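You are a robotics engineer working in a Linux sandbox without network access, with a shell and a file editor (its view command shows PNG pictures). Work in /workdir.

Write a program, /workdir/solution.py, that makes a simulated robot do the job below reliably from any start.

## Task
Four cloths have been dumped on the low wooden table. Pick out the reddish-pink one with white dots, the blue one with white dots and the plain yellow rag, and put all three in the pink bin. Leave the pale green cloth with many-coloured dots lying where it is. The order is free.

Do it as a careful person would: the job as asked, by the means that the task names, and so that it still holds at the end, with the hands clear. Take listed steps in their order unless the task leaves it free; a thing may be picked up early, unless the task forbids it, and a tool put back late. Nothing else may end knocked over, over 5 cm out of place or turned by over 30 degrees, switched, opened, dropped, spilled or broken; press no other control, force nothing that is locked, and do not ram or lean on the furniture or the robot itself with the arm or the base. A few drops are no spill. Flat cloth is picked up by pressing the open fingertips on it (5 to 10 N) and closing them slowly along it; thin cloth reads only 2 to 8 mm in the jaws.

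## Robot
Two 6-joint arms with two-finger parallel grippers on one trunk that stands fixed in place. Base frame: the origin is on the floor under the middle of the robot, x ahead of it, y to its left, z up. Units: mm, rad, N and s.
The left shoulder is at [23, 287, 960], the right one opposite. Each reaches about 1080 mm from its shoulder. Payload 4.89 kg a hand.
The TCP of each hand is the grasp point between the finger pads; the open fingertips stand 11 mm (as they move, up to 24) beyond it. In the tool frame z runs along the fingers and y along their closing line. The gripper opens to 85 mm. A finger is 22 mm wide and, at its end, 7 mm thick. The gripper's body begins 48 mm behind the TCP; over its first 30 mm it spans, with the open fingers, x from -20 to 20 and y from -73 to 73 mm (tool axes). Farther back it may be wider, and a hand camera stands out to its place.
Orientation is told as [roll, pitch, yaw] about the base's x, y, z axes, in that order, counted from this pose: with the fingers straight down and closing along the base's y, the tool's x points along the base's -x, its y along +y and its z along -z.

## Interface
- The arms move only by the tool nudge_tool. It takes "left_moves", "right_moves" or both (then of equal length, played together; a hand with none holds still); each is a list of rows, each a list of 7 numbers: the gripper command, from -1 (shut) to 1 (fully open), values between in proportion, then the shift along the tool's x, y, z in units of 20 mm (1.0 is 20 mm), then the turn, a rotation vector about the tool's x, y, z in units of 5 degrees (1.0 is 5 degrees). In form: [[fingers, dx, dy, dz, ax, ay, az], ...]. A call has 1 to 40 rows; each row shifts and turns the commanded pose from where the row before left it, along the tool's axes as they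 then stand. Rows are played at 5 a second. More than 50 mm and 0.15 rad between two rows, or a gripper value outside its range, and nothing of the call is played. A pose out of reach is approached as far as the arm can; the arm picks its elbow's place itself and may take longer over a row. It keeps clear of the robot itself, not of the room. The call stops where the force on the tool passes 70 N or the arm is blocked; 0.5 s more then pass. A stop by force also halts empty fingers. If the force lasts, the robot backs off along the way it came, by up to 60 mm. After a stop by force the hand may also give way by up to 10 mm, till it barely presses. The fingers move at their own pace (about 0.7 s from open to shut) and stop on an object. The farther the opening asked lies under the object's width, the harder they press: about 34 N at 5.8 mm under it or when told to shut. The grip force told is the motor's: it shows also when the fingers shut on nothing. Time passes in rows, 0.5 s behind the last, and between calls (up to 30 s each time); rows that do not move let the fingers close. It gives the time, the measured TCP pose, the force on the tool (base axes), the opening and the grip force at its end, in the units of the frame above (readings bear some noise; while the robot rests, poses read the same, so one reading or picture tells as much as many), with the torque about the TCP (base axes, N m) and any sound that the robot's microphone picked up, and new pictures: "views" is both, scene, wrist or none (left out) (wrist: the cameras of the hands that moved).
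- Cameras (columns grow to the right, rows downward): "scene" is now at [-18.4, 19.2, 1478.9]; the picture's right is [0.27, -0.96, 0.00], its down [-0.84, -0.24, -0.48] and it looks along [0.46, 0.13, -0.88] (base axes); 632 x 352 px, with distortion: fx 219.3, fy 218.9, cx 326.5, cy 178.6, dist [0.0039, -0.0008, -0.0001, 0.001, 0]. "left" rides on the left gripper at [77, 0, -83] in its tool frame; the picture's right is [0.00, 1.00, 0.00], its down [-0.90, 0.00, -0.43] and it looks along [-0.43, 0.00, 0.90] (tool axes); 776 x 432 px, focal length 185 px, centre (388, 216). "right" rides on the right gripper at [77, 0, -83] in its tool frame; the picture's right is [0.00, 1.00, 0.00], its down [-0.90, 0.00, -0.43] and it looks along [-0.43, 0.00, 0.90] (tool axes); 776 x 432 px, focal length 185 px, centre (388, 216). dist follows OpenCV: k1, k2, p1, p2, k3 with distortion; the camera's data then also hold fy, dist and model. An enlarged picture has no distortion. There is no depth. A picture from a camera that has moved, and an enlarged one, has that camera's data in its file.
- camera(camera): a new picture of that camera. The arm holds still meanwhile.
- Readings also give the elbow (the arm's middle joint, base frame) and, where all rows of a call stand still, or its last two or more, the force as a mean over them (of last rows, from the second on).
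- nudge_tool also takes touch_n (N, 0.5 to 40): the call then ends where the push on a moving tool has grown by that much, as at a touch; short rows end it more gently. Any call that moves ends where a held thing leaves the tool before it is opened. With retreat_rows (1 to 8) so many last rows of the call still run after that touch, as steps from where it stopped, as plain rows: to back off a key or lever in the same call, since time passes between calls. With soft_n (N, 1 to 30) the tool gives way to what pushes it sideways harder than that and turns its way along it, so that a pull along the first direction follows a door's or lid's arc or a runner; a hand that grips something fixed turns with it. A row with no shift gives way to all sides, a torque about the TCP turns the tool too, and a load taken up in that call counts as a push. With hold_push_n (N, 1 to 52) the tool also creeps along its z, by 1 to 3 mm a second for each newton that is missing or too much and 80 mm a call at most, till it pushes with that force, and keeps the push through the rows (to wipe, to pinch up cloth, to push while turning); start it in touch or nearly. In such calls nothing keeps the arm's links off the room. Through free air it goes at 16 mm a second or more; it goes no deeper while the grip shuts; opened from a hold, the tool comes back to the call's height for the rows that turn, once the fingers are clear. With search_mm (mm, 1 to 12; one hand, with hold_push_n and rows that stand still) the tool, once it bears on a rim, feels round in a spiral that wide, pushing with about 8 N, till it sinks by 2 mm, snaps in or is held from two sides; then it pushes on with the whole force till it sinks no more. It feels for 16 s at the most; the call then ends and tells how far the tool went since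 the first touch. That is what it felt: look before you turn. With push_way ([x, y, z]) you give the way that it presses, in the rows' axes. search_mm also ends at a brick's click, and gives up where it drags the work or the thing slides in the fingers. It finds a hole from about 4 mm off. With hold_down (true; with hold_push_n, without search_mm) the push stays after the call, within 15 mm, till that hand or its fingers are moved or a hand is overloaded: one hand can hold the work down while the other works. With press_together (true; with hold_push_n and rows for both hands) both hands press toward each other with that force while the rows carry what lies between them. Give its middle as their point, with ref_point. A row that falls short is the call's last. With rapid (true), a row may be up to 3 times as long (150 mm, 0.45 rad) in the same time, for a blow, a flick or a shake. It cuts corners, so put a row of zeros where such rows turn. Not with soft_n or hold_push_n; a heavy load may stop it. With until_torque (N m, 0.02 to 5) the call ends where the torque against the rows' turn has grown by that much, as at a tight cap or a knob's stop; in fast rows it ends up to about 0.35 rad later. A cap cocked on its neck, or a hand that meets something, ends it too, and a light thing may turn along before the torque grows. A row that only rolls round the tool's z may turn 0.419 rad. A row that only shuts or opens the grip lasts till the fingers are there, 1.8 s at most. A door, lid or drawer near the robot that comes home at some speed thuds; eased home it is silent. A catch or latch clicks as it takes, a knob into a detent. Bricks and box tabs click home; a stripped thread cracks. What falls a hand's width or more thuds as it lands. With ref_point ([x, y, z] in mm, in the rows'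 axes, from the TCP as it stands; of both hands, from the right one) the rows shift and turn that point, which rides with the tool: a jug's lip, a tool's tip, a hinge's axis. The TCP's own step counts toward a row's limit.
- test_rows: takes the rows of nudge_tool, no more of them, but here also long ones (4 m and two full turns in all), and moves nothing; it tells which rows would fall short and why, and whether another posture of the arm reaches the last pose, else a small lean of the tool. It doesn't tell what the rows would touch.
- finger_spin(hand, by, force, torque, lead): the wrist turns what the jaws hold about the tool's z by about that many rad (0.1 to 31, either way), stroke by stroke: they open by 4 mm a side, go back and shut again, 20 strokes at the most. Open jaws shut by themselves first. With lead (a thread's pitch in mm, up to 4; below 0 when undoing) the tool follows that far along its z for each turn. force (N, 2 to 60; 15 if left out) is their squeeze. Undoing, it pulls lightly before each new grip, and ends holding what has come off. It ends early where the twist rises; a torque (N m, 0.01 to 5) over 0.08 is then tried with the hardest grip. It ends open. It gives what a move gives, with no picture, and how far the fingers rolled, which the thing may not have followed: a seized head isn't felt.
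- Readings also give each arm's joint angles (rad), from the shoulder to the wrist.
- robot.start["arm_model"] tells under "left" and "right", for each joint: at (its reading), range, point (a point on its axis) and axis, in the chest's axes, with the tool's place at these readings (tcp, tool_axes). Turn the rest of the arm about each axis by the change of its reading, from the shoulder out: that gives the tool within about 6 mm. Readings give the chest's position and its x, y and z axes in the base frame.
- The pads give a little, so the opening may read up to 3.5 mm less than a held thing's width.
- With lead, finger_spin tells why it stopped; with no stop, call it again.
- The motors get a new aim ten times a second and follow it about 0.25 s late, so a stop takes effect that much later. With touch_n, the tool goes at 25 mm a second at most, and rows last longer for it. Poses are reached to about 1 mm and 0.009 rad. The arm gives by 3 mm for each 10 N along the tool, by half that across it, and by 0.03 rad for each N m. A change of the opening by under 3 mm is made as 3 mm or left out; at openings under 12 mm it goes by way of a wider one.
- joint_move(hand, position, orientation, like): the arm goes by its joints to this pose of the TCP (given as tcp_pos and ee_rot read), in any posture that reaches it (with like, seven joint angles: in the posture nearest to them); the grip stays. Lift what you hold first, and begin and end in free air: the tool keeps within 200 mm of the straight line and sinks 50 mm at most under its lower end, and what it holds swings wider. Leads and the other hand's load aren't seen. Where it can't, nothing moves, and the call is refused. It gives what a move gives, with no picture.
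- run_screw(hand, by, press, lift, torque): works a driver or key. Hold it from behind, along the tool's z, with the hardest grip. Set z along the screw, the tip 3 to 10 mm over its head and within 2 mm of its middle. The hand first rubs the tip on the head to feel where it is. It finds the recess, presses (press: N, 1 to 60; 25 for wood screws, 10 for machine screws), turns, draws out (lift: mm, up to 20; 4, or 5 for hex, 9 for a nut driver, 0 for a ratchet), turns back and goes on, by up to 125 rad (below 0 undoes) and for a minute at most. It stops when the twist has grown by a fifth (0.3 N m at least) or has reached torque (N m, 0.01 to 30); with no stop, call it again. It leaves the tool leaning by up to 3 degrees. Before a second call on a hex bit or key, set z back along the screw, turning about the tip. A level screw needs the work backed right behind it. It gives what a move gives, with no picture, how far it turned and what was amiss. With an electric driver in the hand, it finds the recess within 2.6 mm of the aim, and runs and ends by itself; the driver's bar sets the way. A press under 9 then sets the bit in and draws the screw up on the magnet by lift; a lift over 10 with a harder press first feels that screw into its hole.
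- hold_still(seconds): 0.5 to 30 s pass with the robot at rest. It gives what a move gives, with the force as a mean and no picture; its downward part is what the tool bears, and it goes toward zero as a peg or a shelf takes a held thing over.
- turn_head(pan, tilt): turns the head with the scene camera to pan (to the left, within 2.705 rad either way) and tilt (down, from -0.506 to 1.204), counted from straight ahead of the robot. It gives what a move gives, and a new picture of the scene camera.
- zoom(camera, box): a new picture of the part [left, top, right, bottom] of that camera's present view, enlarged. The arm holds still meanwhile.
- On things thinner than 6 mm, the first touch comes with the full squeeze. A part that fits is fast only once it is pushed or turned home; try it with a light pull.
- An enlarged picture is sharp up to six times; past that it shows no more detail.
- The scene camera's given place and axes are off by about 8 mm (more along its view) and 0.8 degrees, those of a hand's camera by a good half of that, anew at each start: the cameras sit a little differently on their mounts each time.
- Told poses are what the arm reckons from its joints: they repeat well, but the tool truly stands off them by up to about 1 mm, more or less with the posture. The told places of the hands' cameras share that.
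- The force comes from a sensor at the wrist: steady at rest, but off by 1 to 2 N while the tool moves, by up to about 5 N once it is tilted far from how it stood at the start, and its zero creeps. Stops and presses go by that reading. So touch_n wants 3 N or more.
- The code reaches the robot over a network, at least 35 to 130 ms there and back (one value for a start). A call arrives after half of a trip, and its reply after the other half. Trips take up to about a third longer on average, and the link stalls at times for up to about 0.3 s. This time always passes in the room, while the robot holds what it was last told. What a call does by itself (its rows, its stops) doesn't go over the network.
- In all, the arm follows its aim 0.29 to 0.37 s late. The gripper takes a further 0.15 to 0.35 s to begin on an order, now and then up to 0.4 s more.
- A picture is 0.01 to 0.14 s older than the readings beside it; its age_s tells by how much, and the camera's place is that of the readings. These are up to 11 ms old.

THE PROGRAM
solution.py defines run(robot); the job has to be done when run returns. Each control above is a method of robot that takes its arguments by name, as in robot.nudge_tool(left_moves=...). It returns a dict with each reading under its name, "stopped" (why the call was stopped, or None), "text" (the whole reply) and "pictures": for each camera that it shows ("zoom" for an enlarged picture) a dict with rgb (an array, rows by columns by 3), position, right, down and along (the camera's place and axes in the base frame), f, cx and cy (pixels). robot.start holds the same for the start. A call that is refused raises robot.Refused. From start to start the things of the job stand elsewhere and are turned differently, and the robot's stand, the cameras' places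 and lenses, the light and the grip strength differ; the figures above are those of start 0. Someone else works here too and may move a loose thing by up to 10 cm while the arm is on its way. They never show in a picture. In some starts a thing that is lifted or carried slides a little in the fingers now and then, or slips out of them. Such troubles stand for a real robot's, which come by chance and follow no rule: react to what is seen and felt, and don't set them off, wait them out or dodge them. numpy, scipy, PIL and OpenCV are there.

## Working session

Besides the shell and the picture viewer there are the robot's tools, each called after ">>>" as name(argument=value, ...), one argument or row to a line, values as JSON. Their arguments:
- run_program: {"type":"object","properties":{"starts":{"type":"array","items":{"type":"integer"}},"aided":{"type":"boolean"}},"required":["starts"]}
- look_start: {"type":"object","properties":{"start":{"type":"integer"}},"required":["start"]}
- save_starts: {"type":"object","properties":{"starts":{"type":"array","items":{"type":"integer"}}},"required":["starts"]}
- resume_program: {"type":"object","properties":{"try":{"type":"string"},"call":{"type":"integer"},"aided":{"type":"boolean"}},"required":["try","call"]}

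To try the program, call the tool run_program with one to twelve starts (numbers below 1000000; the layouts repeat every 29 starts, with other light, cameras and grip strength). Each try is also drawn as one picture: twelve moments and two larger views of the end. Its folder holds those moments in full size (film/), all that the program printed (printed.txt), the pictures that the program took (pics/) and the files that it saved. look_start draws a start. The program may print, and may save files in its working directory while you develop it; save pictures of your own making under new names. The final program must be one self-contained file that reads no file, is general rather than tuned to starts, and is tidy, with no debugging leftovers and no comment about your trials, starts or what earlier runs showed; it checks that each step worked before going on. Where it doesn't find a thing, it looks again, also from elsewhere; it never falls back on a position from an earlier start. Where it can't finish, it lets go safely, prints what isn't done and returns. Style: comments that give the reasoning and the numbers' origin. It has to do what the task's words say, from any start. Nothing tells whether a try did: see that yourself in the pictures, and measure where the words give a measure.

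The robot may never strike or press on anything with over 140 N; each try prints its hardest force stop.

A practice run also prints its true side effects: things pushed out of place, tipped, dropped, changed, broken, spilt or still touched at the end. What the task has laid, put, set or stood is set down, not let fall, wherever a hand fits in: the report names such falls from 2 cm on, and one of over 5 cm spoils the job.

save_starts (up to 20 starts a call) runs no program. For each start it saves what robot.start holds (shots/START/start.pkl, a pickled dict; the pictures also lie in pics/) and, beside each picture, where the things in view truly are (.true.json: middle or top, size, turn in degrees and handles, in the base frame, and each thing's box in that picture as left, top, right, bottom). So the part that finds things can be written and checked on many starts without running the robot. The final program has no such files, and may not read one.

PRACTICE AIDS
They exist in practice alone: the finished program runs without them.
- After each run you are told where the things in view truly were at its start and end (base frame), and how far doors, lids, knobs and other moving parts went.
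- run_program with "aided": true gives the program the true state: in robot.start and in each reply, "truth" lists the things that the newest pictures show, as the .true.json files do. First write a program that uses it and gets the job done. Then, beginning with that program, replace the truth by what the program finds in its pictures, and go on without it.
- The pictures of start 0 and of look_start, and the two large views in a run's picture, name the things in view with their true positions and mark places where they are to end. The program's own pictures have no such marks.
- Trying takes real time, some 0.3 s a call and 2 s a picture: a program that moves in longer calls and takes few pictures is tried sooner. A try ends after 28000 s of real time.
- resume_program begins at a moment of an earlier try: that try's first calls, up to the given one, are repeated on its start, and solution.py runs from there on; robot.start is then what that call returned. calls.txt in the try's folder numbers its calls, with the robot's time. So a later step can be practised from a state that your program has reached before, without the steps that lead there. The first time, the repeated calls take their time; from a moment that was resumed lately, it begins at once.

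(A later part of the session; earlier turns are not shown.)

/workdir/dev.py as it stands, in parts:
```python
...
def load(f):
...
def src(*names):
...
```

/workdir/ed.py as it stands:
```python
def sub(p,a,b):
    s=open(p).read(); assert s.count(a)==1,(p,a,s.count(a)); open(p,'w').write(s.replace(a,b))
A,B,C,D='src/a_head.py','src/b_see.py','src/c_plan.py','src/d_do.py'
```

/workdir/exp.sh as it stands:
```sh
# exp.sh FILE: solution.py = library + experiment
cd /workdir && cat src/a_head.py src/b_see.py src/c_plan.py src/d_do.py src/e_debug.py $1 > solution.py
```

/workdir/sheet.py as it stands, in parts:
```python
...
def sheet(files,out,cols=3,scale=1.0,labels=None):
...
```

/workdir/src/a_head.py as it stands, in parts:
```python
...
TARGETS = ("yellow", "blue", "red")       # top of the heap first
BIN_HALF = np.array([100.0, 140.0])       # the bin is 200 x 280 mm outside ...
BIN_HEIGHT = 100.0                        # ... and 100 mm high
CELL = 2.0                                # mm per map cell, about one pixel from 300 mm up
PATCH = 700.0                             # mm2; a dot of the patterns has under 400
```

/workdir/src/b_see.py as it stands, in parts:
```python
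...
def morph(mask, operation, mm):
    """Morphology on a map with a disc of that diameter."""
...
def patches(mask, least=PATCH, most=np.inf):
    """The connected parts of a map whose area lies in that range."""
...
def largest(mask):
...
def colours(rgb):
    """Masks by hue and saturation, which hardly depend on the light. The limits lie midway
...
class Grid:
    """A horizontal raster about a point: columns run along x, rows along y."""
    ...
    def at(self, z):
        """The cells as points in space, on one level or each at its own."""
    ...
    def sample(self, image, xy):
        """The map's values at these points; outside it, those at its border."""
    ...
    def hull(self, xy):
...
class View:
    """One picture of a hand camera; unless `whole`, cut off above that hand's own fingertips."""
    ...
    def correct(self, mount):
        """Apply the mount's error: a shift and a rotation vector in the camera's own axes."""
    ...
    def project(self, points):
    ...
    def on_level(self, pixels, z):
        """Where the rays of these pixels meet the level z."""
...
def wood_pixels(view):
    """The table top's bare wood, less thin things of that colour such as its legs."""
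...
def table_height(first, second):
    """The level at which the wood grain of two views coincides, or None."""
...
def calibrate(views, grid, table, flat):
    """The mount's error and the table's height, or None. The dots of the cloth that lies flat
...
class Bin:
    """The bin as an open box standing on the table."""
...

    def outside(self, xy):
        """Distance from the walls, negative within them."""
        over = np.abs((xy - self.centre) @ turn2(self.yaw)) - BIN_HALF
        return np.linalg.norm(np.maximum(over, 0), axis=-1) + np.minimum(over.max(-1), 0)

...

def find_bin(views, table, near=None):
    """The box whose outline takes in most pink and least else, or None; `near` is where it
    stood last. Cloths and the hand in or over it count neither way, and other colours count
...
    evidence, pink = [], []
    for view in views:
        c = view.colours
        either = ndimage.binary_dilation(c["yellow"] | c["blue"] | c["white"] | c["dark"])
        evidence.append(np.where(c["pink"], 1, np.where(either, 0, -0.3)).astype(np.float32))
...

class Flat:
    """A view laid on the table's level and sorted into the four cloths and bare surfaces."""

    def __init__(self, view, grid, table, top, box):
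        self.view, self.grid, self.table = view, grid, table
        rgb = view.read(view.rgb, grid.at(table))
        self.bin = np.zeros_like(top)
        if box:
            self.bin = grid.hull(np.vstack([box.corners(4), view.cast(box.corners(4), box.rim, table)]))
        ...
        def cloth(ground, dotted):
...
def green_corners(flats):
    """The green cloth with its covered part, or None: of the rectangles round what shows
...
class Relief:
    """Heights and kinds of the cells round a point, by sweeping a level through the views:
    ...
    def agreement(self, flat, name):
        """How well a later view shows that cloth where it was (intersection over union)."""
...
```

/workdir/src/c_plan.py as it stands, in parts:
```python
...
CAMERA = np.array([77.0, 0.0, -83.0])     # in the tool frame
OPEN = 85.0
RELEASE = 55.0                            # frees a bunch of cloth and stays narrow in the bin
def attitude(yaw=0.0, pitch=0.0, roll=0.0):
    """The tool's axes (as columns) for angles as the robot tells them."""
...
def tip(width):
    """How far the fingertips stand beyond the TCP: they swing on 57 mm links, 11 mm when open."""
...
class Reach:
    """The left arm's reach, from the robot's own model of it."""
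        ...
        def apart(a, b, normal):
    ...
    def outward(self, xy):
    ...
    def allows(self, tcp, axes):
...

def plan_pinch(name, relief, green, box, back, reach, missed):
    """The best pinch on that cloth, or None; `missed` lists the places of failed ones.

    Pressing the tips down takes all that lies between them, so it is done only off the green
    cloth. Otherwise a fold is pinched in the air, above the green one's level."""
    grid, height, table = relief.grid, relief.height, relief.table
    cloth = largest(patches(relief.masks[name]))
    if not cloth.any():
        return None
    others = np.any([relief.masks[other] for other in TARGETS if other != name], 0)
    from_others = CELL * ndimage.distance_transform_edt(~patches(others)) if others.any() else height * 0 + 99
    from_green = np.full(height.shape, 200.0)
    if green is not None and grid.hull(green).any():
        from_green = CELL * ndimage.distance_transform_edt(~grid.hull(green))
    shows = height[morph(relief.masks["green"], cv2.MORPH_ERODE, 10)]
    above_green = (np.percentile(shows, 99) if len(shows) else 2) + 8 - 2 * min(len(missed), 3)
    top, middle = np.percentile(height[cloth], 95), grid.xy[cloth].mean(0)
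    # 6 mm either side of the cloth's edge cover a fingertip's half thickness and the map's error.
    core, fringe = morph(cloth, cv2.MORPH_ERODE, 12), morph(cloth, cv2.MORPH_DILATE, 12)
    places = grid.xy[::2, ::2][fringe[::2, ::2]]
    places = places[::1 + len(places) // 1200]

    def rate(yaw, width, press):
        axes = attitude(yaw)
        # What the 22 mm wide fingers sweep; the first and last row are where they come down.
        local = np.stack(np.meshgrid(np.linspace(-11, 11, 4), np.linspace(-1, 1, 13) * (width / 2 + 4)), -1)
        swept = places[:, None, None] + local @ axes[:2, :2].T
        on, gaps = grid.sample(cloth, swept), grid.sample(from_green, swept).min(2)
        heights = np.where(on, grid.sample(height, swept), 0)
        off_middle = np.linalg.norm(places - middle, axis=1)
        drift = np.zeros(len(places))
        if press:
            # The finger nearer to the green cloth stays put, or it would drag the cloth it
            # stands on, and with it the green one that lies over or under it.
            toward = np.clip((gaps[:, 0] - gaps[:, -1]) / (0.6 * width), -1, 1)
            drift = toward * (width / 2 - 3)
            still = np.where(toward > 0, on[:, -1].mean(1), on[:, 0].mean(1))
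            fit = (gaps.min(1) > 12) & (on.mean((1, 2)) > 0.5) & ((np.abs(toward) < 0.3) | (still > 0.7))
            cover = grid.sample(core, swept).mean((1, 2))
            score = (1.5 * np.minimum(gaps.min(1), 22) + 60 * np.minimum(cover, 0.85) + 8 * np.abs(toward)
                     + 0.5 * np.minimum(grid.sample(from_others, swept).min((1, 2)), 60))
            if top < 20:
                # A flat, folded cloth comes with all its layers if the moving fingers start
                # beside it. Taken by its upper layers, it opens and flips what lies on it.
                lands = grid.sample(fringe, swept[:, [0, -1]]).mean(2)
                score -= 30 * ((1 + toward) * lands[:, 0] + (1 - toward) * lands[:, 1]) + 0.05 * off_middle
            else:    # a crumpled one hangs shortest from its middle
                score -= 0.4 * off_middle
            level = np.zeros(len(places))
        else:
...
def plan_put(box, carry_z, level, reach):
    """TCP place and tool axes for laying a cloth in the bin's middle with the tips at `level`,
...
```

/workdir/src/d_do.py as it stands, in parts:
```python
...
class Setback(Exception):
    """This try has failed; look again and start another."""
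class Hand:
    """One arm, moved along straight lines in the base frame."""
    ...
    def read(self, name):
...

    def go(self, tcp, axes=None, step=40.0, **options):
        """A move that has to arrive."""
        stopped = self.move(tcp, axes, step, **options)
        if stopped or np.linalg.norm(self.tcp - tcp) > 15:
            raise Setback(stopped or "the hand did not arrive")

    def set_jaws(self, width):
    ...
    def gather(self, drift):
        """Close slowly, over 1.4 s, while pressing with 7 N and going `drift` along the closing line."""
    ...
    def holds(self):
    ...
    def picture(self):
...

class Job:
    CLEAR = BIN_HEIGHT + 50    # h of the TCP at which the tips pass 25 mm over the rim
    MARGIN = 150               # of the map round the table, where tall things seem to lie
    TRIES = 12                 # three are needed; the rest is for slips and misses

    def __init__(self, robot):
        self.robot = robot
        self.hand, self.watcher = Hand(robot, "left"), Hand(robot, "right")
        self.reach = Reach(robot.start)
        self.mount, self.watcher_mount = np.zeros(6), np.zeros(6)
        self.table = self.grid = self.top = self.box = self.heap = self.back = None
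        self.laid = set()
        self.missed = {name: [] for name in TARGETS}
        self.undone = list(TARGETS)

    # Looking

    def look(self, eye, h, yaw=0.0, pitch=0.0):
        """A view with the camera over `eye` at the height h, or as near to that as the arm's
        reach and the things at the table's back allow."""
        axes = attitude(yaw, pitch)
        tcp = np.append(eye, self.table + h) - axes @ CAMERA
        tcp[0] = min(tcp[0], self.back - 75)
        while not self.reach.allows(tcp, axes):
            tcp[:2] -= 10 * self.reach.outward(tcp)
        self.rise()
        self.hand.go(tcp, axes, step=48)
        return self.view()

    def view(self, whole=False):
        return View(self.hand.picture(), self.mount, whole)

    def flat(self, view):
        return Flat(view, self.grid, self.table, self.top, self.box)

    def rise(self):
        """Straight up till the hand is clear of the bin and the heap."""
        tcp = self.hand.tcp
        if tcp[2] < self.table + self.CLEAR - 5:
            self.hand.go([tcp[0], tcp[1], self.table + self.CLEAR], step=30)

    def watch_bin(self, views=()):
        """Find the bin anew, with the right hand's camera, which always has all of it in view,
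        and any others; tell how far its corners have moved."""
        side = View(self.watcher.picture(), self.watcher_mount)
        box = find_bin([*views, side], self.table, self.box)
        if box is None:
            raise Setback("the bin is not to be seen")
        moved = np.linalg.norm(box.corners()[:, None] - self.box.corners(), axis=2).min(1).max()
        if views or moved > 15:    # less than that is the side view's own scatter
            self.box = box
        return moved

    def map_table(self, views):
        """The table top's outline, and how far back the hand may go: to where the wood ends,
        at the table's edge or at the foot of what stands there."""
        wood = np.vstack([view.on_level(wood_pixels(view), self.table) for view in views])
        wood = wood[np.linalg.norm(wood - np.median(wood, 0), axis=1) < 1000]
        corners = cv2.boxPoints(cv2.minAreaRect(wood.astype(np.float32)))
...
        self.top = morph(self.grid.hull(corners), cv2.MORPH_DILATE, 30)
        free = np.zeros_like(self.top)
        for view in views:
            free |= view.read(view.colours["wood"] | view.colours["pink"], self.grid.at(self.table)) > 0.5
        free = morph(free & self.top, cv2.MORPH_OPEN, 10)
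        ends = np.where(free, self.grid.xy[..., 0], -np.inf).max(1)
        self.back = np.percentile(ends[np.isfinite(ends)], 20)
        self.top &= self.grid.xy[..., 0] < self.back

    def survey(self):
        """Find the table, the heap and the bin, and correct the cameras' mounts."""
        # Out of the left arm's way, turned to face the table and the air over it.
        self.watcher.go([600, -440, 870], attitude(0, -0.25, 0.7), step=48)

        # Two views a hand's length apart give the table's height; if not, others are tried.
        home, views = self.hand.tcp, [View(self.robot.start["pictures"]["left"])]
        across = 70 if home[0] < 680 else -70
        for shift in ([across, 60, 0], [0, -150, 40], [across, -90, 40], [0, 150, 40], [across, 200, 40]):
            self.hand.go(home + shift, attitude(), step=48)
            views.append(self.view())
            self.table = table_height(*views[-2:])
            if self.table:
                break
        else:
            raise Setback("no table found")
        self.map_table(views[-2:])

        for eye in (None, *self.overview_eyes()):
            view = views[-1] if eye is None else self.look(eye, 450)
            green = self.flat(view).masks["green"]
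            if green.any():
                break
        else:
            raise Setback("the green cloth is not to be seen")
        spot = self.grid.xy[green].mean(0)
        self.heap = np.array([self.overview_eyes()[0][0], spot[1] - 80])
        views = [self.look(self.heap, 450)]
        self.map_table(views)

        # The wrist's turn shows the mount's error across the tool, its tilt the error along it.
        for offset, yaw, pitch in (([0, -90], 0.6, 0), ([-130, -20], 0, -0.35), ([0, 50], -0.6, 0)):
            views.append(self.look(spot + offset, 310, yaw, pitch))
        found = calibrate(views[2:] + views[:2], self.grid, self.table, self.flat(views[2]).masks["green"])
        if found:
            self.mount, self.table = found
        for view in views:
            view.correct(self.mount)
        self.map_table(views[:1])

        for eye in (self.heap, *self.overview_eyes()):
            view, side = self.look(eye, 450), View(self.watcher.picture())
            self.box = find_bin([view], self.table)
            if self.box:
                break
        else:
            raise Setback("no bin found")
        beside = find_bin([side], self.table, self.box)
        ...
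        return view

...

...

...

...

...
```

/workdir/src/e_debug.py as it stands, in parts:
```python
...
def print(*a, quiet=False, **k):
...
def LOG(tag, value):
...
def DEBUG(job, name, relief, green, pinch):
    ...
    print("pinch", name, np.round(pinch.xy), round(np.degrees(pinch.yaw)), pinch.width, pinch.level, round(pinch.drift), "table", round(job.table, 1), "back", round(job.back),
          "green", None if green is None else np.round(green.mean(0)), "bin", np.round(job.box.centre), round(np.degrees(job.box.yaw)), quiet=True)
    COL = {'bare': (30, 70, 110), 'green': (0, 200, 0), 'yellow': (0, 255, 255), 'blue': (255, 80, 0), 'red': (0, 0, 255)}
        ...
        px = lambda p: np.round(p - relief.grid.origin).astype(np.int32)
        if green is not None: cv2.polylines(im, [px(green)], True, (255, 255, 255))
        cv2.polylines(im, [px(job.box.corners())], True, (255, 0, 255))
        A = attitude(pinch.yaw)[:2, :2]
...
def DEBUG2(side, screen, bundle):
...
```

View /workdir/v/a.jpg

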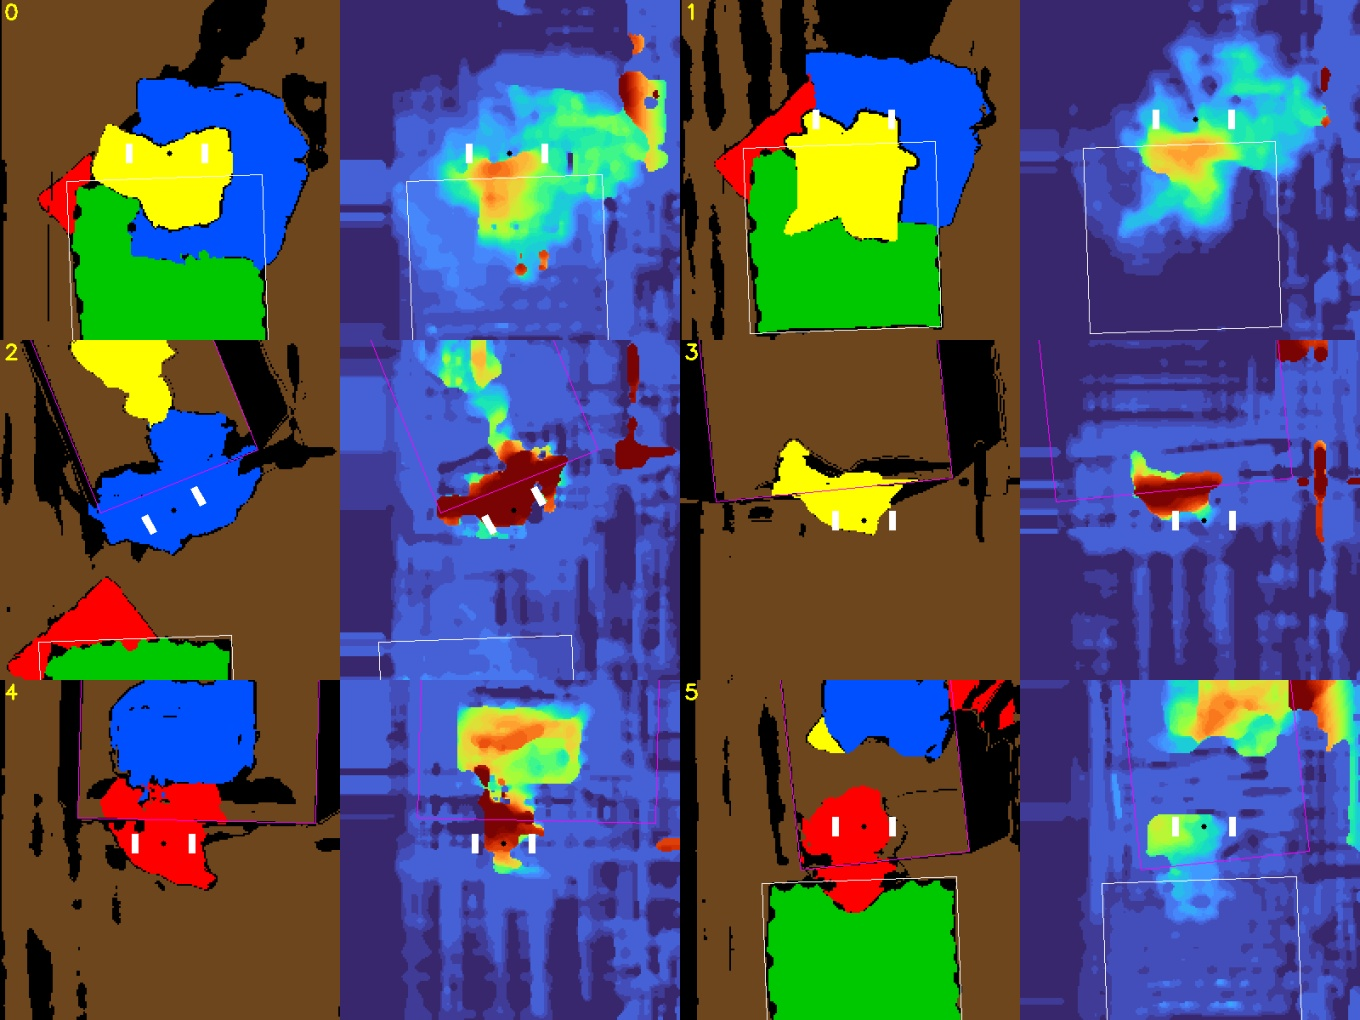

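```bash
cd /workdir && cp -r src tmp/src_v2 && python3 - <<'E'
from ed import *
import re
# ---- bin: one whole view at a time
s=open(B).read()
a=s.index('def find_bin('); b=s.index('class Flat:')
s=s[:a]+'''def find_bin(view, table, near=None):
    """The box whose outline takes in most pink and least else, or None; `near` is where it
    stood last. Cloths and the hand in or over it count neither way, and other colours count
    little against it, since its glossy walls mirror the wood."""
    c = view.colours
    either = ndimage.binary_dilation(c["yellow"] | c["blue"] | c["white"] | c["dark"])
    evidence = np.where(c["pink"], 1, np.where(either, 0, -0.3)).astype(np.float32)

    def covered(pose, image):
        mask = np.zeros(image.shape, np.uint8)
        cv2.fillConvexPoly(mask, Bin(pose[:2], pose[2], table).outline(view), 1, shift=2)
        return cv2.mean(image, mask)[0] * cv2.countNonZero(mask)

    def climb(pose):
        pose = np.array(pose, float)
        best = covered(pose, evidence)
        moves = [m for m in np.indices((3, 3, 3)).reshape(3, -1).T - 1 if 0 < np.abs(m).sum() < 3]
        for step in (24, 8, 3, 1):
            better = True
            while better:
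                better = False
                for move in moves:
                    trial = pose + move * [step, step, step / BIN_HALF[1]]
                    score = covered(trial, evidence)
                    if score > best:
                        pose, best, better = trial, score, True
        return best, pose

    blob = largest(c["pink"])
    if blob.sum() < 300:
        return None
    middle = view.on_level(np.argwhere(blob).mean(0)[::-1], table + BIN_HEIGHT / 2)
    seeds = [[*near.centre, near.yaw]] if near else []
    seeds += [[*middle, yaw] for yaw in np.arange(4) * np.pi / 4]
    score, pose = max((climb(seed) for seed in seeds), key=lambda result: result[0])
    # A true fit holds next to nothing but pink, and enough pixels of it to fix the pose.
    if score < 800 or score < 0.8 * covered(pose, np.abs(evidence)):
        return None
    return Bin(pose[:2], pose[2], table)


'''+s[b:]
open(B,'w').write(s)
sub(B,'''    def outside(self, xy):''','''    def apart(self, other):
        """How far its corners stand from those of another estimate."""
        return np.linalg.norm(self.corners()[:, None] - other.corners(), axis=2).min(1).max()

    def outside(self, xy):''')
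sub(A,'''CELL = 2.0 ''','''RED_SPAN = 212.0                          # diagonal of the red cloth, a 300 mm square folded in four
CELL = 2.0 ''')

# ---- planner: keep off the hidden red cloth too
sub(C,'''    Pressing the tips down takes all that lies between them, so it is done only off the green
    cloth. Otherwise a fold is pinched in the air, above the green one's level."""''',
'''    Pressing the tips down takes all that lies between them, so it is done only outside the
    map `spare`. Otherwise a fold is pinched in the air, above the green cloth's level."""''')
sub(C,'def plan_pinch(name, relief, green, box, back, reach, missed):','''def to_spare(name, relief, green):
    """The map of where a pinch on that cloth must not reach down to the table: the green cloth,
    and wherever the red one may lie hidden. Lifted with a cloth that lies over the green one,
    the red one under it would carry it off between them."""
    grid, masks = relief.grid, relief.masks
    spare = np.zeros_like(masks["green"]) if green is None else grid.hull(green)
    red = largest(patches(masks["red"]) & morph(spare, cv2.MORPH_DILATE, 200))
    if name != "red" and red.any():
        outline = cv2.convexHull(grid.xy[red].astype(np.float32))[:, 0]
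        within = np.linalg.norm(grid.xy[:, :, None] - outline, axis=3).max(2) < RED_SPAN
        spare |= red | within & (masks["yellow"] | masks["blue"])
    return spare


def plan_pinch(name, relief, spare, box, back, reach, missed):''')
sub(C,'''    others = np.any([relief.masks[other] for other in TARGETS if other != name], 0)
    from_others = CELL * ndimage.distance_transform_edt(~patches(others)) if others.any() else height * 0 + 99
    from_green = np.full(height.shape, 200.0)
    if green is not None and grid.hull(green).any():
        from_green = CELL * ndimage.distance_transform_edt(~grid.hull(green))
''','''    from_spare = CELL * ndimage.distance_transform_edt(~spare) if spare.any() else np.full(spare.shape, 99.0)
''')
sub(C,'grid.sample(from_green, swept)','grid.sample(from_spare, swept)')
sub(C,'''            score = (1.5 * np.minimum(gaps.min(1), 22) + 60 * np.minimum(cover, 0.85) + 8 * np.abs(toward)
                     + 0.5 * np.minimum(grid.sample(from_others, swept).min((1, 2)), 60))
''','''            score = 1.5 * np.minimum(gaps.min(1), 22) + 60 * np.minimum(cover, 0.85) + 8 * np.abs(toward)
''')

# ---- the job
s=open(D).read()
a=s.index('class Job:')
s=s[:a]+'''class Job:
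    CLEAR = BIN_HEIGHT + 50    # h of the TCP at which the tips pass 25 mm over the rim
    HIGH, CLOSE = 450, 310     # h of the camera for the table's whole depth, and for the heap
    MARGIN = 150               # of the map round the table, where tall things seem to lie
    TRIES = 12                 # three are needed; the rest is for slips and misses

    def __init__(self, robot):
        self.robot = robot
        self.hand, self.watcher = Hand(robot, "left"), Hand(robot, "right")
        self.reach = Reach(robot.start)
        self.mount = np.zeros(6)
        self.table = self.grid = self.top = self.back = self.heap = None
        self.box = self.watched = None    # the bin, and the same as the right hand sees it
        self.green_was = self.green_is = self.doubted = None
        self.laid = set()
        self.missed = {name: [] for name in TARGETS}

    # Looking

    def look(self, eye, h, yaw=0.0, pitch=0.0):
        """A view with the camera over `eye` at the height h, or as near to that as the arm's
        reach and the things at the table's back allow."""
        axes = attitude(yaw, pitch)
        tcp = np.append(eye, self.table + h) - axes @ CAMERA
        tcp[0] = min(tcp[0], self.back - 75)
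        while not self.reach.allows(tcp, axes):
            tcp[:2] -= 10 * self.reach.outward(tcp)
        self.rise()
        self.hand.go(tcp, axes, step=48, within=100)
        return self.view()

    def view(self, whole=False):
        return View(self.hand.picture(), self.mount, whole)

    def flat(self, view):
        return Flat(view, self.grid, self.table, self.top, self.box)

    def rise(self):
        """Straight up till the hand is clear of the bin and the heap."""
        tcp = self.hand.tcp
        if tcp[2] < self.table + self.CLEAR - 15:
            self.hand.go([*tcp[:2], self.table + self.CLEAR], step=30)

    def map_table(self, views):
        """The table top's outline, and how far back the hand may go: to where the wood ends,
        at the table's edge or at the foot of what stands there."""
        wood = np.vstack([view.on_level(wood_pixels(view), self.table) for view in views])
        wood = wood[np.linalg.norm(wood - np.median(wood, 0), axis=1) < 1000]
        corners = cv2.boxPoints(cv2.minAreaRect(wood.astype(np.float32)))
        self.grid = Grid(corners.mean(0), np.ptp(corners, axis=0) / 2 + self.MARGIN)
        self.top = morph(self.grid.hull(corners), cv2.MORPH_DILATE, 30)
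        free = np.zeros_like(self.top)
        for view in views:
            free |= view.read(view.colours["wood"] | view.colours["pink"], self.grid.at(self.table)) > 0.5
        free = morph(free & self.top, cv2.MORPH_OPEN, 10)
        ends = np.where(free, self.grid.xy[..., 0], -np.inf).max(1)
        self.back = np.percentile(ends[np.isfinite(ends)], 20)
        self.top &= self.grid.xy[..., 0] < self.back

    def overview_eyes(self):
        """Camera places along the table; a little before its middle, as the camera looks ahead."""
        low, high = self.grid.xy[0, 0] + self.MARGIN, self.grid.xy[-1, -1] - self.MARGIN
        return [np.array([(low[0] + high[0]) / 2 - 50, low[1] + share * (high[1] - low[1])])
                for share in (0.5, 0.8, 0.2)]

    def survey(self):
        """Find the table, the heap and the bin, and correct the hand camera's mount."""
        # Out of the left arm's way, turned to face the table and the air over it.
        self.watcher.go([600, -440, 870], attitude(0, -0.25, 0.7), step=48, within=100)

        # Two views a hand's length apart give the table's height; if not, others are tried.
        home, views = self.hand.tcp, [View(self.robot.start["pictures"]["left"])]
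        across = 70 if home[0] < 680 else -70
        for shift in ([across, 60, 0], [0, -150, 40], [across, -90, 40], [0, 150, 40], [across, 200, 40]):
            self.hand.go(home + shift, attitude(), step=48, within=100)
            views.append(self.view())
            self.table = table_height(*views[-2:])
            if self.table:
                break
        else:
            raise Setback("no table found")
        self.map_table(views[-2:])

        for eye in (None, *self.overview_eyes()):
            view = views[-1] if eye is None else self.look(eye, self.HIGH)
            green = self.flat(view).masks["green"]
            if green.any():
                break
        else:
            raise Setback("the green cloth is not to be seen")
        spot = self.grid.xy[green].mean(0)
        eyes = self.overview_eyes()
        self.heap = np.array([eyes[0][0], spot[1] + np.clip(eyes[0][1] - spot[1], -80, 80)])
        views = [self.look(self.heap, self.HIGH)]
        self.map_table(views)

        # The wrist's turn shows the mount's error across the tool, its tilt the error along it.
        for offset, yaw, pitch in (([0, -90], 0.6, 0), ([-130, -20], 0, -0.35), ([0, 50], -0.6, 0)):
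            views.append(self.look(spot + offset, self.CLOSE, yaw, pitch))
        found = calibrate(views[2:] + views[:2], self.grid, self.table, self.flat(views[2]).masks["green"])
        if found:
            self.mount, self.table = found
        views[0].correct(self.mount)
        self.map_table(views[:1])

        self.watched = find_bin(View(self.watcher.picture()), self.table)
        for eye in ([self.watched.centre - [30, 0]] if self.watched else []) + self.overview_eyes():
            self.box = find_bin(self.look(eye, self.HIGH), self.table, self.watched)
            if self.box:
                self.watched = self.watched or self.box
                return
        raise Setback("no bin found")

    def bin_moved(self):
        """Follow the bin with the right hand's camera, which always has all of it in view, and
        tell whether it has moved. Only the change counts, so that camera's own error drops out."""
        seen = find_bin(View(self.watcher.picture()), self.table, self.watched)
        if seen is None:
            raise Setback("the bin is not to be seen")
        if LOG("bin moved", seen.apart(self.watched)) < 15:    # twice the scatter of that view
            return False
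        self.box = Bin(self.box.centre + seen.centre - self.watched.centre, seen.yaw, self.table)
        self.watched = seen
        return True

    def strays(self, eye):
        """Look from over `eye`; tell where wanted cloths lie outside the bin or over its rim."""
        view = self.look(eye, self.HIGH)
        self.bin_moved()
        over_bin = self.box.outside(view.position[:2]) < 0    # then no outer wall shows
        seen = find_bin(view, self.table, self.box)
        if seen and (over_bin or seen.apart(self.box) < 20):    # a part of it can fit in other ways
            self.box = seen
        flat, found = self.flat(view), {}
        for name in TARGETS:
            out = largest(patches(flat.masks[name] & ~flat.bin, 200 if over_bin else PATCH))
            if out.any():
                found[name] = self.grid.xy[out].mean(0)
            elif over_bin and flat.masks[name].any():
                self.laid.add(name)
        if eye is self.heap:
            self.green_is = green_corners([flat])
            if self.green_was is None:
                self.green_was = self.green_is
        return found

    def search(self):
        """Strays as seen from over the bin and the heap; if one is missing, from along the table."""
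        found = self.strays(self.box.centre - [30, 0]) if self.green_was is not None else {}
        found.update(self.strays(self.heap))
        for eye in self.overview_eyes():
            if not found and len(self.laid) < len(TARGETS):
                found = self.strays(eye)
        self.laid -= set(found)
        return found

    def hanging(self):
        """The cloths that hang from the hand and their lowest level, seen from the right hand
        on an upright screen through the TCP."""
        tcp, side = self.hand.tcp, View(self.watcher.picture(), whole=True)
        sight = tcp[:2] - side.position[:2]
        across = np.array([-sight[1], sight[0], 0]) / np.linalg.norm(sight)
        levels = np.arange(tcp[2] + 20, self.box.rim, -CELL)
        screen = (np.arange(-130, 131, CELL)[None, :, None] * across
                  + np.column_stack([np.tile(tcp[:2], (len(levels), 1)), levels])[:, None])
        pixels = side.project(screen).reshape(-1, 2)
        frame = np.clip([pixels.min(0) - 10, pixels.max(0) + 10], 0, side.rgb.shape[1::-1]).astype(int)
        if np.ptp(frame, axis=0).min() > 20:
            side = View(self.robot.zoom(camera="right", box=frame.ravel().tolist())["pictures"]["zoom"], whole=True)
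        c = colours(np.nan_to_num(side.read(side.rgb, screen)))
        # Opening drops the speckles of the room behind; closing bridges the cloths' dots.
        kinds = {name: patches(morph(c[colour], cv2.MORPH_OPEN, 6), PATCH / 2)
                 for name, colour in zip(TARGETS, ("yellow", "blue", "pink"))}
        labels, _ = ndimage.label(morph(np.any(list(kinds.values()), 0), cv2.MORPH_CLOSE, 24))
        at_tips = labels[np.linalg.norm(screen - tcp + [0, 0, 40], axis=2) < 45]
        bundle = np.isin(labels, at_tips[at_tips > 0])
        DEBUG2(side, screen, bundle)
        if not bundle.any():    # not seen: reckon with the longest
            return set(), tcp[2] - LONGEST
        lowest = levels[bundle.any(1)].min()
        if lowest < self.box.rim + 10:    # it goes on below
            return set(), lowest - 30
        return {name for name, mask in kinds.items() if (mask & bundle).sum() * CELL ** 2 > 2 * PATCH}, lowest

    # Handling

    def pinch(self, name, spot):
        """Shut the jaws on that cloth; tell the map of the green cloth's far part, which has to
        stay covered. Its near part may rise and fall back, and its edge may creep by 20 mm."""
        hand, missed = self.hand, self.missed[name]
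        hand.width = OPEN
        views = [self.look(spot + offset, self.CLOSE) for offset in ([-10, -70], [-10, 70], [-70, 0])]
        self.bin_moved()
        flats = [self.flat(view) for view in views]
        relief = Relief(flats, spot, self.box)
        spare = to_spare(name, relief, green_corners(flats))
        pinch = plan_pinch(name, relief, spare, self.box, self.back, self.reach, missed)
        if pinch is None:
            missed.append(spot)
            raise Setback(f"no safe pinch on the {name} cloth")
        DEBUG(self, name, relief, spare, pinch)

        def check_unmoved(least):
            """A shift by 25 mm takes a quarter or more off the agreement. A cloth that was
            found again at the same spot after such a doubt only looks odd from close by."""
            if self.doubted is None or np.linalg.norm(spot - self.doubted) > 15:
                if LOG("agree", relief.agreement(self.flat(self.view(whole=True)), name)) < least:
                    self.doubted = spot
                    raise Setback(f"the {name} cloth seems to have been moved")

        hand.width = pinch.width
        hand.go([*pinch.xy, self.table + self.CLEAR - 10], attitude(pinch.yaw))
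        if self.bin_moved():
            raise Setback("the bin has been moved")
        check_unmoved(0.8)

        # Below the rim the hand always feels its way, in case the bin is not where it was.
        if pinch.level is None:
            touched = hand.move([*pinch.xy, self.table + tip(pinch.width) - 12], step=5, touch_n=4)
            there = touched and LOG("touch h", hand.tcp[2] - tip(pinch.width) - self.table) < 25
        else:
            there = not hand.move([*pinch.xy, self.table + pinch.level + tip(0)], step=5, touch_n=5)
        if not there:
            missed.append(pinch.xy)
            raise Setback("the fingertips did not come down as planned")
        check_unmoved(0.65)
        if pinch.level is None:
            hand.gather(pinch.drift)
        else:
            hand.set_jaws(0.0)
        LOG("shut", hand.reply)
        green = morph(np.any([flat.masks["green"] for flat in flats], 0), cv2.MORPH_ERODE, 40)
        return green & (np.linalg.norm(self.grid.xy - pinch.xy, axis=2) > 150)

    def lift(self, name, green):
        """Lift the cloth till it hangs clear of the rim; tell what hangs there. It goes straight
        up and slowly: a cloth that lies on it then slides off, while a sideways pull drags it."""
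        hand, missed, low = self.hand, self.missed[name], self.hand.tcp
        hand.move(low + [0, 0, 25], step=10)
        if not hand.holds():
            missed.append(low[:2])
            raise Setback(f"the pinch missed the {name} cloth")
        for rise in (80, 130, 180):
            self.carry(low + [0, 0, rise], step=11)
            now = self.flat(self.view(whole=True))
            if LOG("green bare", (green & now.masks["bare"] & ~now.bin).sum() * CELL ** 2) > 2 * PATCH:
                missed.append(low[:2])
                hand.go(low + [0, 0, 15], step=10)
                raise Setback("the green cloth came along")
        self.carry([*low[:2], self.table + 290], step=20)
        while True:
            held, lowest = self.hanging()
            LOG("hang", (held, lowest - self.table, hand.tcp[2] - self.table))
            if lowest > self.box.rim + 25 or hand.tcp[2] > self.box.rim + LONGEST:
                return held | {name}
            self.carry(hand.tcp + [0, 0, min(self.box.rim + 60 - lowest, 100)], step=20)

    def carry(self, tcp, axes=None, step=25.0):
        self.hand.go(tcp, axes, step)
        LOG("carry", self.hand.reply)
        if not self.hand.holds():
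            raise Setback("the cloth has slipped out")

    def put(self, held):
        """Lower the hanging cloth into the bin till it lies folded there, and let go."""
        hand, carry_z = self.hand, self.hand.tcp[2]
        level = 30 + 10 * len(self.laid - held)    # a cloth adds about 10 mm to the soft pile
        for _ in range(4):
            self.bin_moved()
            pose = plan_put(self.box, carry_z, level, self.reach)
            if pose is None:
                break
            tcp, axes = pose
            LOG("put", (tcp, Rotation.from_matrix(axes @ attitude()).as_euler("xyz"), self.box.centre, self.box.yaw))
            self.carry([*tcp[:2], carry_z], axes)
            if self.bin_moved():
                continue
            self.carry([*tcp[:2], self.table + self.CLEAR], axes, step=20)
            if not self.bin_moved():
                hand.move(tcp, axes, step=5, touch_n=5)
                LOG("down", hand.reply)
                if hand.tcp[2] < tcp[2] + 20 and not self.bin_moved():
                    hand.set_jaws(RELEASE)
                    self.laid |= held
                    return
            self.carry([*hand.tcp[:2], carry_z])
        raise Setback("the cloth could not be lowered into the bin")

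    def let_go(self):
        """Set down what the hand may hold where it is, then open and rise."""
        hand = self.hand
        if hand.holds() and hand.tcp[2] > self.table + 70:
            hand.move([*hand.tcp[:2], min(hand.tcp[2], self.table + self.CLEAR)], step=20)
            hand.move([*hand.tcp[:2], self.table + 65], step=5, touch_n=5)
        if hand.width == 0:
            hand.set_jaws(RELEASE)
        self.rise()

    def work(self):
        self.survey()
        for _ in range(self.TRIES):
            try:
                found = LOG("found", self.search())
                if not found:
                    return
                # A cloth that fails again and again waits for the others, which may be in its way.
                name = min(found, key=lambda name: (len(self.missed[name]) // 3, TARGETS.index(name)))
                self.put(self.lift(name, self.pinch(name, found[name])))
            except Setback as setback:
                print(f"Trying again: {setback}.")
                self.let_go()
        self.search()

    def faults(self):
        """What is not as asked, by the last look."""
        faults = [f"the {name} cloth was not seen to be in the bin" for name in TARGETS if name not in self.laid]
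        if self.green_was is not None and (self.green_is is None or LOG("green shift", np.linalg.norm(
                self.green_is.mean(0) - self.green_was.mean(0))) > 50):
            faults.append("the green cloth is no longer where it lay")
        return faults


def run(robot):
    job = Job(robot)
    try:
        job.work()
    except (Setback, robot.Refused) as trouble:
        print(f"Stopped: {trouble}.")
        try:
            if job.table:
                job.let_go()
        except (Setback, robot.Refused) as trouble:
            print(f"The hand could not be drawn back: {trouble}.")
    faults = job.faults()
    print(f"Not done: {'; '.join(faults)}." if faults else "Done: the three cloths are in the bin.")
'''
open(D,'w').write(s)
sub(D,'''    def go(self, tcp, axes=None, step=40.0, **options):
        """A move that has to arrive."""
        stopped = self.move(tcp, axes, step, **options)
        if stopped or np.linalg.norm(self.tcp - tcp) > 15:''','''    def go(self, tcp, axes=None, step=40.0, within=15.0):
        """A move that has to arrive."""
        stopped = self.move(tcp, axes, step)
        if stopped or np.linalg.norm(self.tcp - tcp) > within:''')
sub(A,'''CELL = 2.0 ''','''LONGEST = 450.0                           # below the TCP: such a square's diagonal and the tips
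CELL = 2.0 ''')
s=open('src/e_debug.py').read()
s=s.replace('''"green", None if green is None else np.round(green.mean(0)), ''','').replace('''        if green is not None: cv2.polylines(im, [px(green)], True, (255, 255, 255))
''','''        im[cv2.resize(morph(green, cv2.MORPH_GRADIENT, 4).astype(np.uint8), None, fx=2, fy=2, interpolation=0) > 0] = 200
''')
open('src/e_debug.py','w').write(s)
E
cat > t6.py <<'E'
# replay picks of recorded runs through the planner: t6.py run:pick ...
from dev import *
from sheet import sheet
import os,sys,re
G=src(); globals().update(G)
os.system('rm -f tmp/plan* tmp/hang* tmp/log.txt')
for arg in sys.argv[1:]:
    run_,k=arg.split(':'); k=int(k); r=f'/workdir/runs/{run_}'
    L=[load(f) for f in sorted(glob.glob(r+'/pics/*left.png'))]
    log=open(r+'/log.txt').read()
    n=re.findall(r'pinch (\w+) \[',log)[k]; fd=re.findall(r'found (\{.*\})\npinch',log)[k]
    spot=[float(x) for x in re.search(n+r"': \(\[ *([-\d.]+) *, *([-\d.]+)",fd).groups()]
    st=pickle.load(open(f'/workdir/shots/1/start.pkl','rb'))
    class Rb: start=st
    j=Job(Rb); j.table=455.
    V=[View(p) for p in L[2:6]]; j.map_table(V[:1])
    j.mount,j.table=calibrate(V[2:]+V[:2],j.grid,455.,j.flat(V[2]).masks['green'])
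    i=[i for i in range(7,len(L)-2) if all(abs(L[q]['position'][2]-765)<12 for q in (i,i+1,i+2))][k]
    j.box=find_bin(View(L[i-1],j.mount),j.table)
    fl=[j.flat(View(p,j.mount)) for p in L[i:i+3]]
    Rl=Relief(fl,spot,j.box); sp=to_spare(n,Rl,green_corners(fl))
    p=plan_pinch(n,Rl,sp,j.box,j.back,j.reach,[])
    os.chdir('/workdir/tmp')
    if p: DEBUG(j,n,Rl,sp,p); print(arg,n,np.round(p.xy),round(np.degrees(p.yaw)),p.width,p.level,round(p.drift),np.round(j.box.centre),round(np.degrees(j.box.yaw)))
    else: print(arg,'none')
os.chdir('/workdir')
sheet(sorted(glob.glob('tmp/plan*')),'v/a.jpg',3,0.62)
E
python3 t6.py 011_start0:1 011_start42:1 011_start11:1 011_start2:1 012_start1:1 012_start2:2 012_start13:3 012_start4:3 011_start42:0
```

```text
011_start0:1 blue [782. 270.] 75 68.0 None 31 [ 746. -132.] 34
011_start42:1 blue [841. 328.] -90 68.0 None -25 [769. 166.] 84
011_start11:1 blue [828. 337.] -75 68.0 None -17 [829. 133.] 8
011_start2:1 blue [888. 329.] -90 68.0 None -25 [845.  87.] 25
012_start1:1 none
012_start2:2 blue [835. 297.] -60 60.0 34.3 0 [845.  86.] 25
012_start13:3 red [703. 333.] -90 68.0 None 3 [764. 164.] 84
012_start4:3 red [668. 316.] -60 68.0 None 29 [691.  27.] 91
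011_start42:0 yellow [731. 381.] -15 60.0 49.0 0 [769. 166.] 84
```

```bash
cd /workdir && ls && cat build.sh exp.sh && wc -l src/* && cat src/a_head.py
```

```text
build.sh
col.py
dev.py
ed.py
exp.sh
gm.py
lib0.py
log.txt
pics
pics.py
runs
sheet.py
shots
solution.py
src
start0
t1.py
t2.py
t3.py
t4.py
t5.py
t6.py
t7.py
t8.py
t9.py
tmp
v
cd /workdir && cat src/a_head.py src/b_see.py src/c_plan.py src/d_do.py src/e_debug.py > solution.py && python3 -c "import ast;ast.parse(open('solution.py').read())"
# exp.sh FILE: solution.py = library + experiment
cd /workdir && cat src/a_head.py src/b_see.py src/c_plan.py src/d_do.py src/e_debug.py $1 > solution.py
   21 src/a_head.py
  392 src/b_see.py
  184 src/c_plan.py
  404 src/d_do.py
   40 src/e_debug.py
 1041 total
"""Put the yellow, the blue and the reddish-pink cloth in the pink bin; leave the green one.

The left hand does the work and looks with its own camera; the right hand stands aside and
watches the bin and the hanging cloth. The cloths are taken from the top of the heap down,
each by a pinch that cannot catch the green one. After every try the table is looked at
afresh, so a missed, slipped or badly laid cloth is simply taken again from where it lies.
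Units: mm, rad, N; base frame. Heights called "h" are counted from the table top.
"""
import cv2
import numpy as np
from scipy import ndimage, optimize
from scipy.spatial.transform import Rotation

TARGETS = ("yellow", "blue", "red")       # top of the heap first
BIN_HALF = np.array([100.0, 140.0])       # the bin is 200 x 280 mm outside ...
BIN_HEIGHT = 100.0                        # ... and 100 mm high
RED_SPAN = 212.0                          # diagonal of the red cloth, a 300 mm square folded in four
LONGEST = 450.0                           # below the TCP: such a square's diagonal and the tips
CELL = 2.0                                # mm per map cell, about one pixel from 300 mm up
PATCH = 700.0                             # mm2; a dot of the patterns has under 400
```

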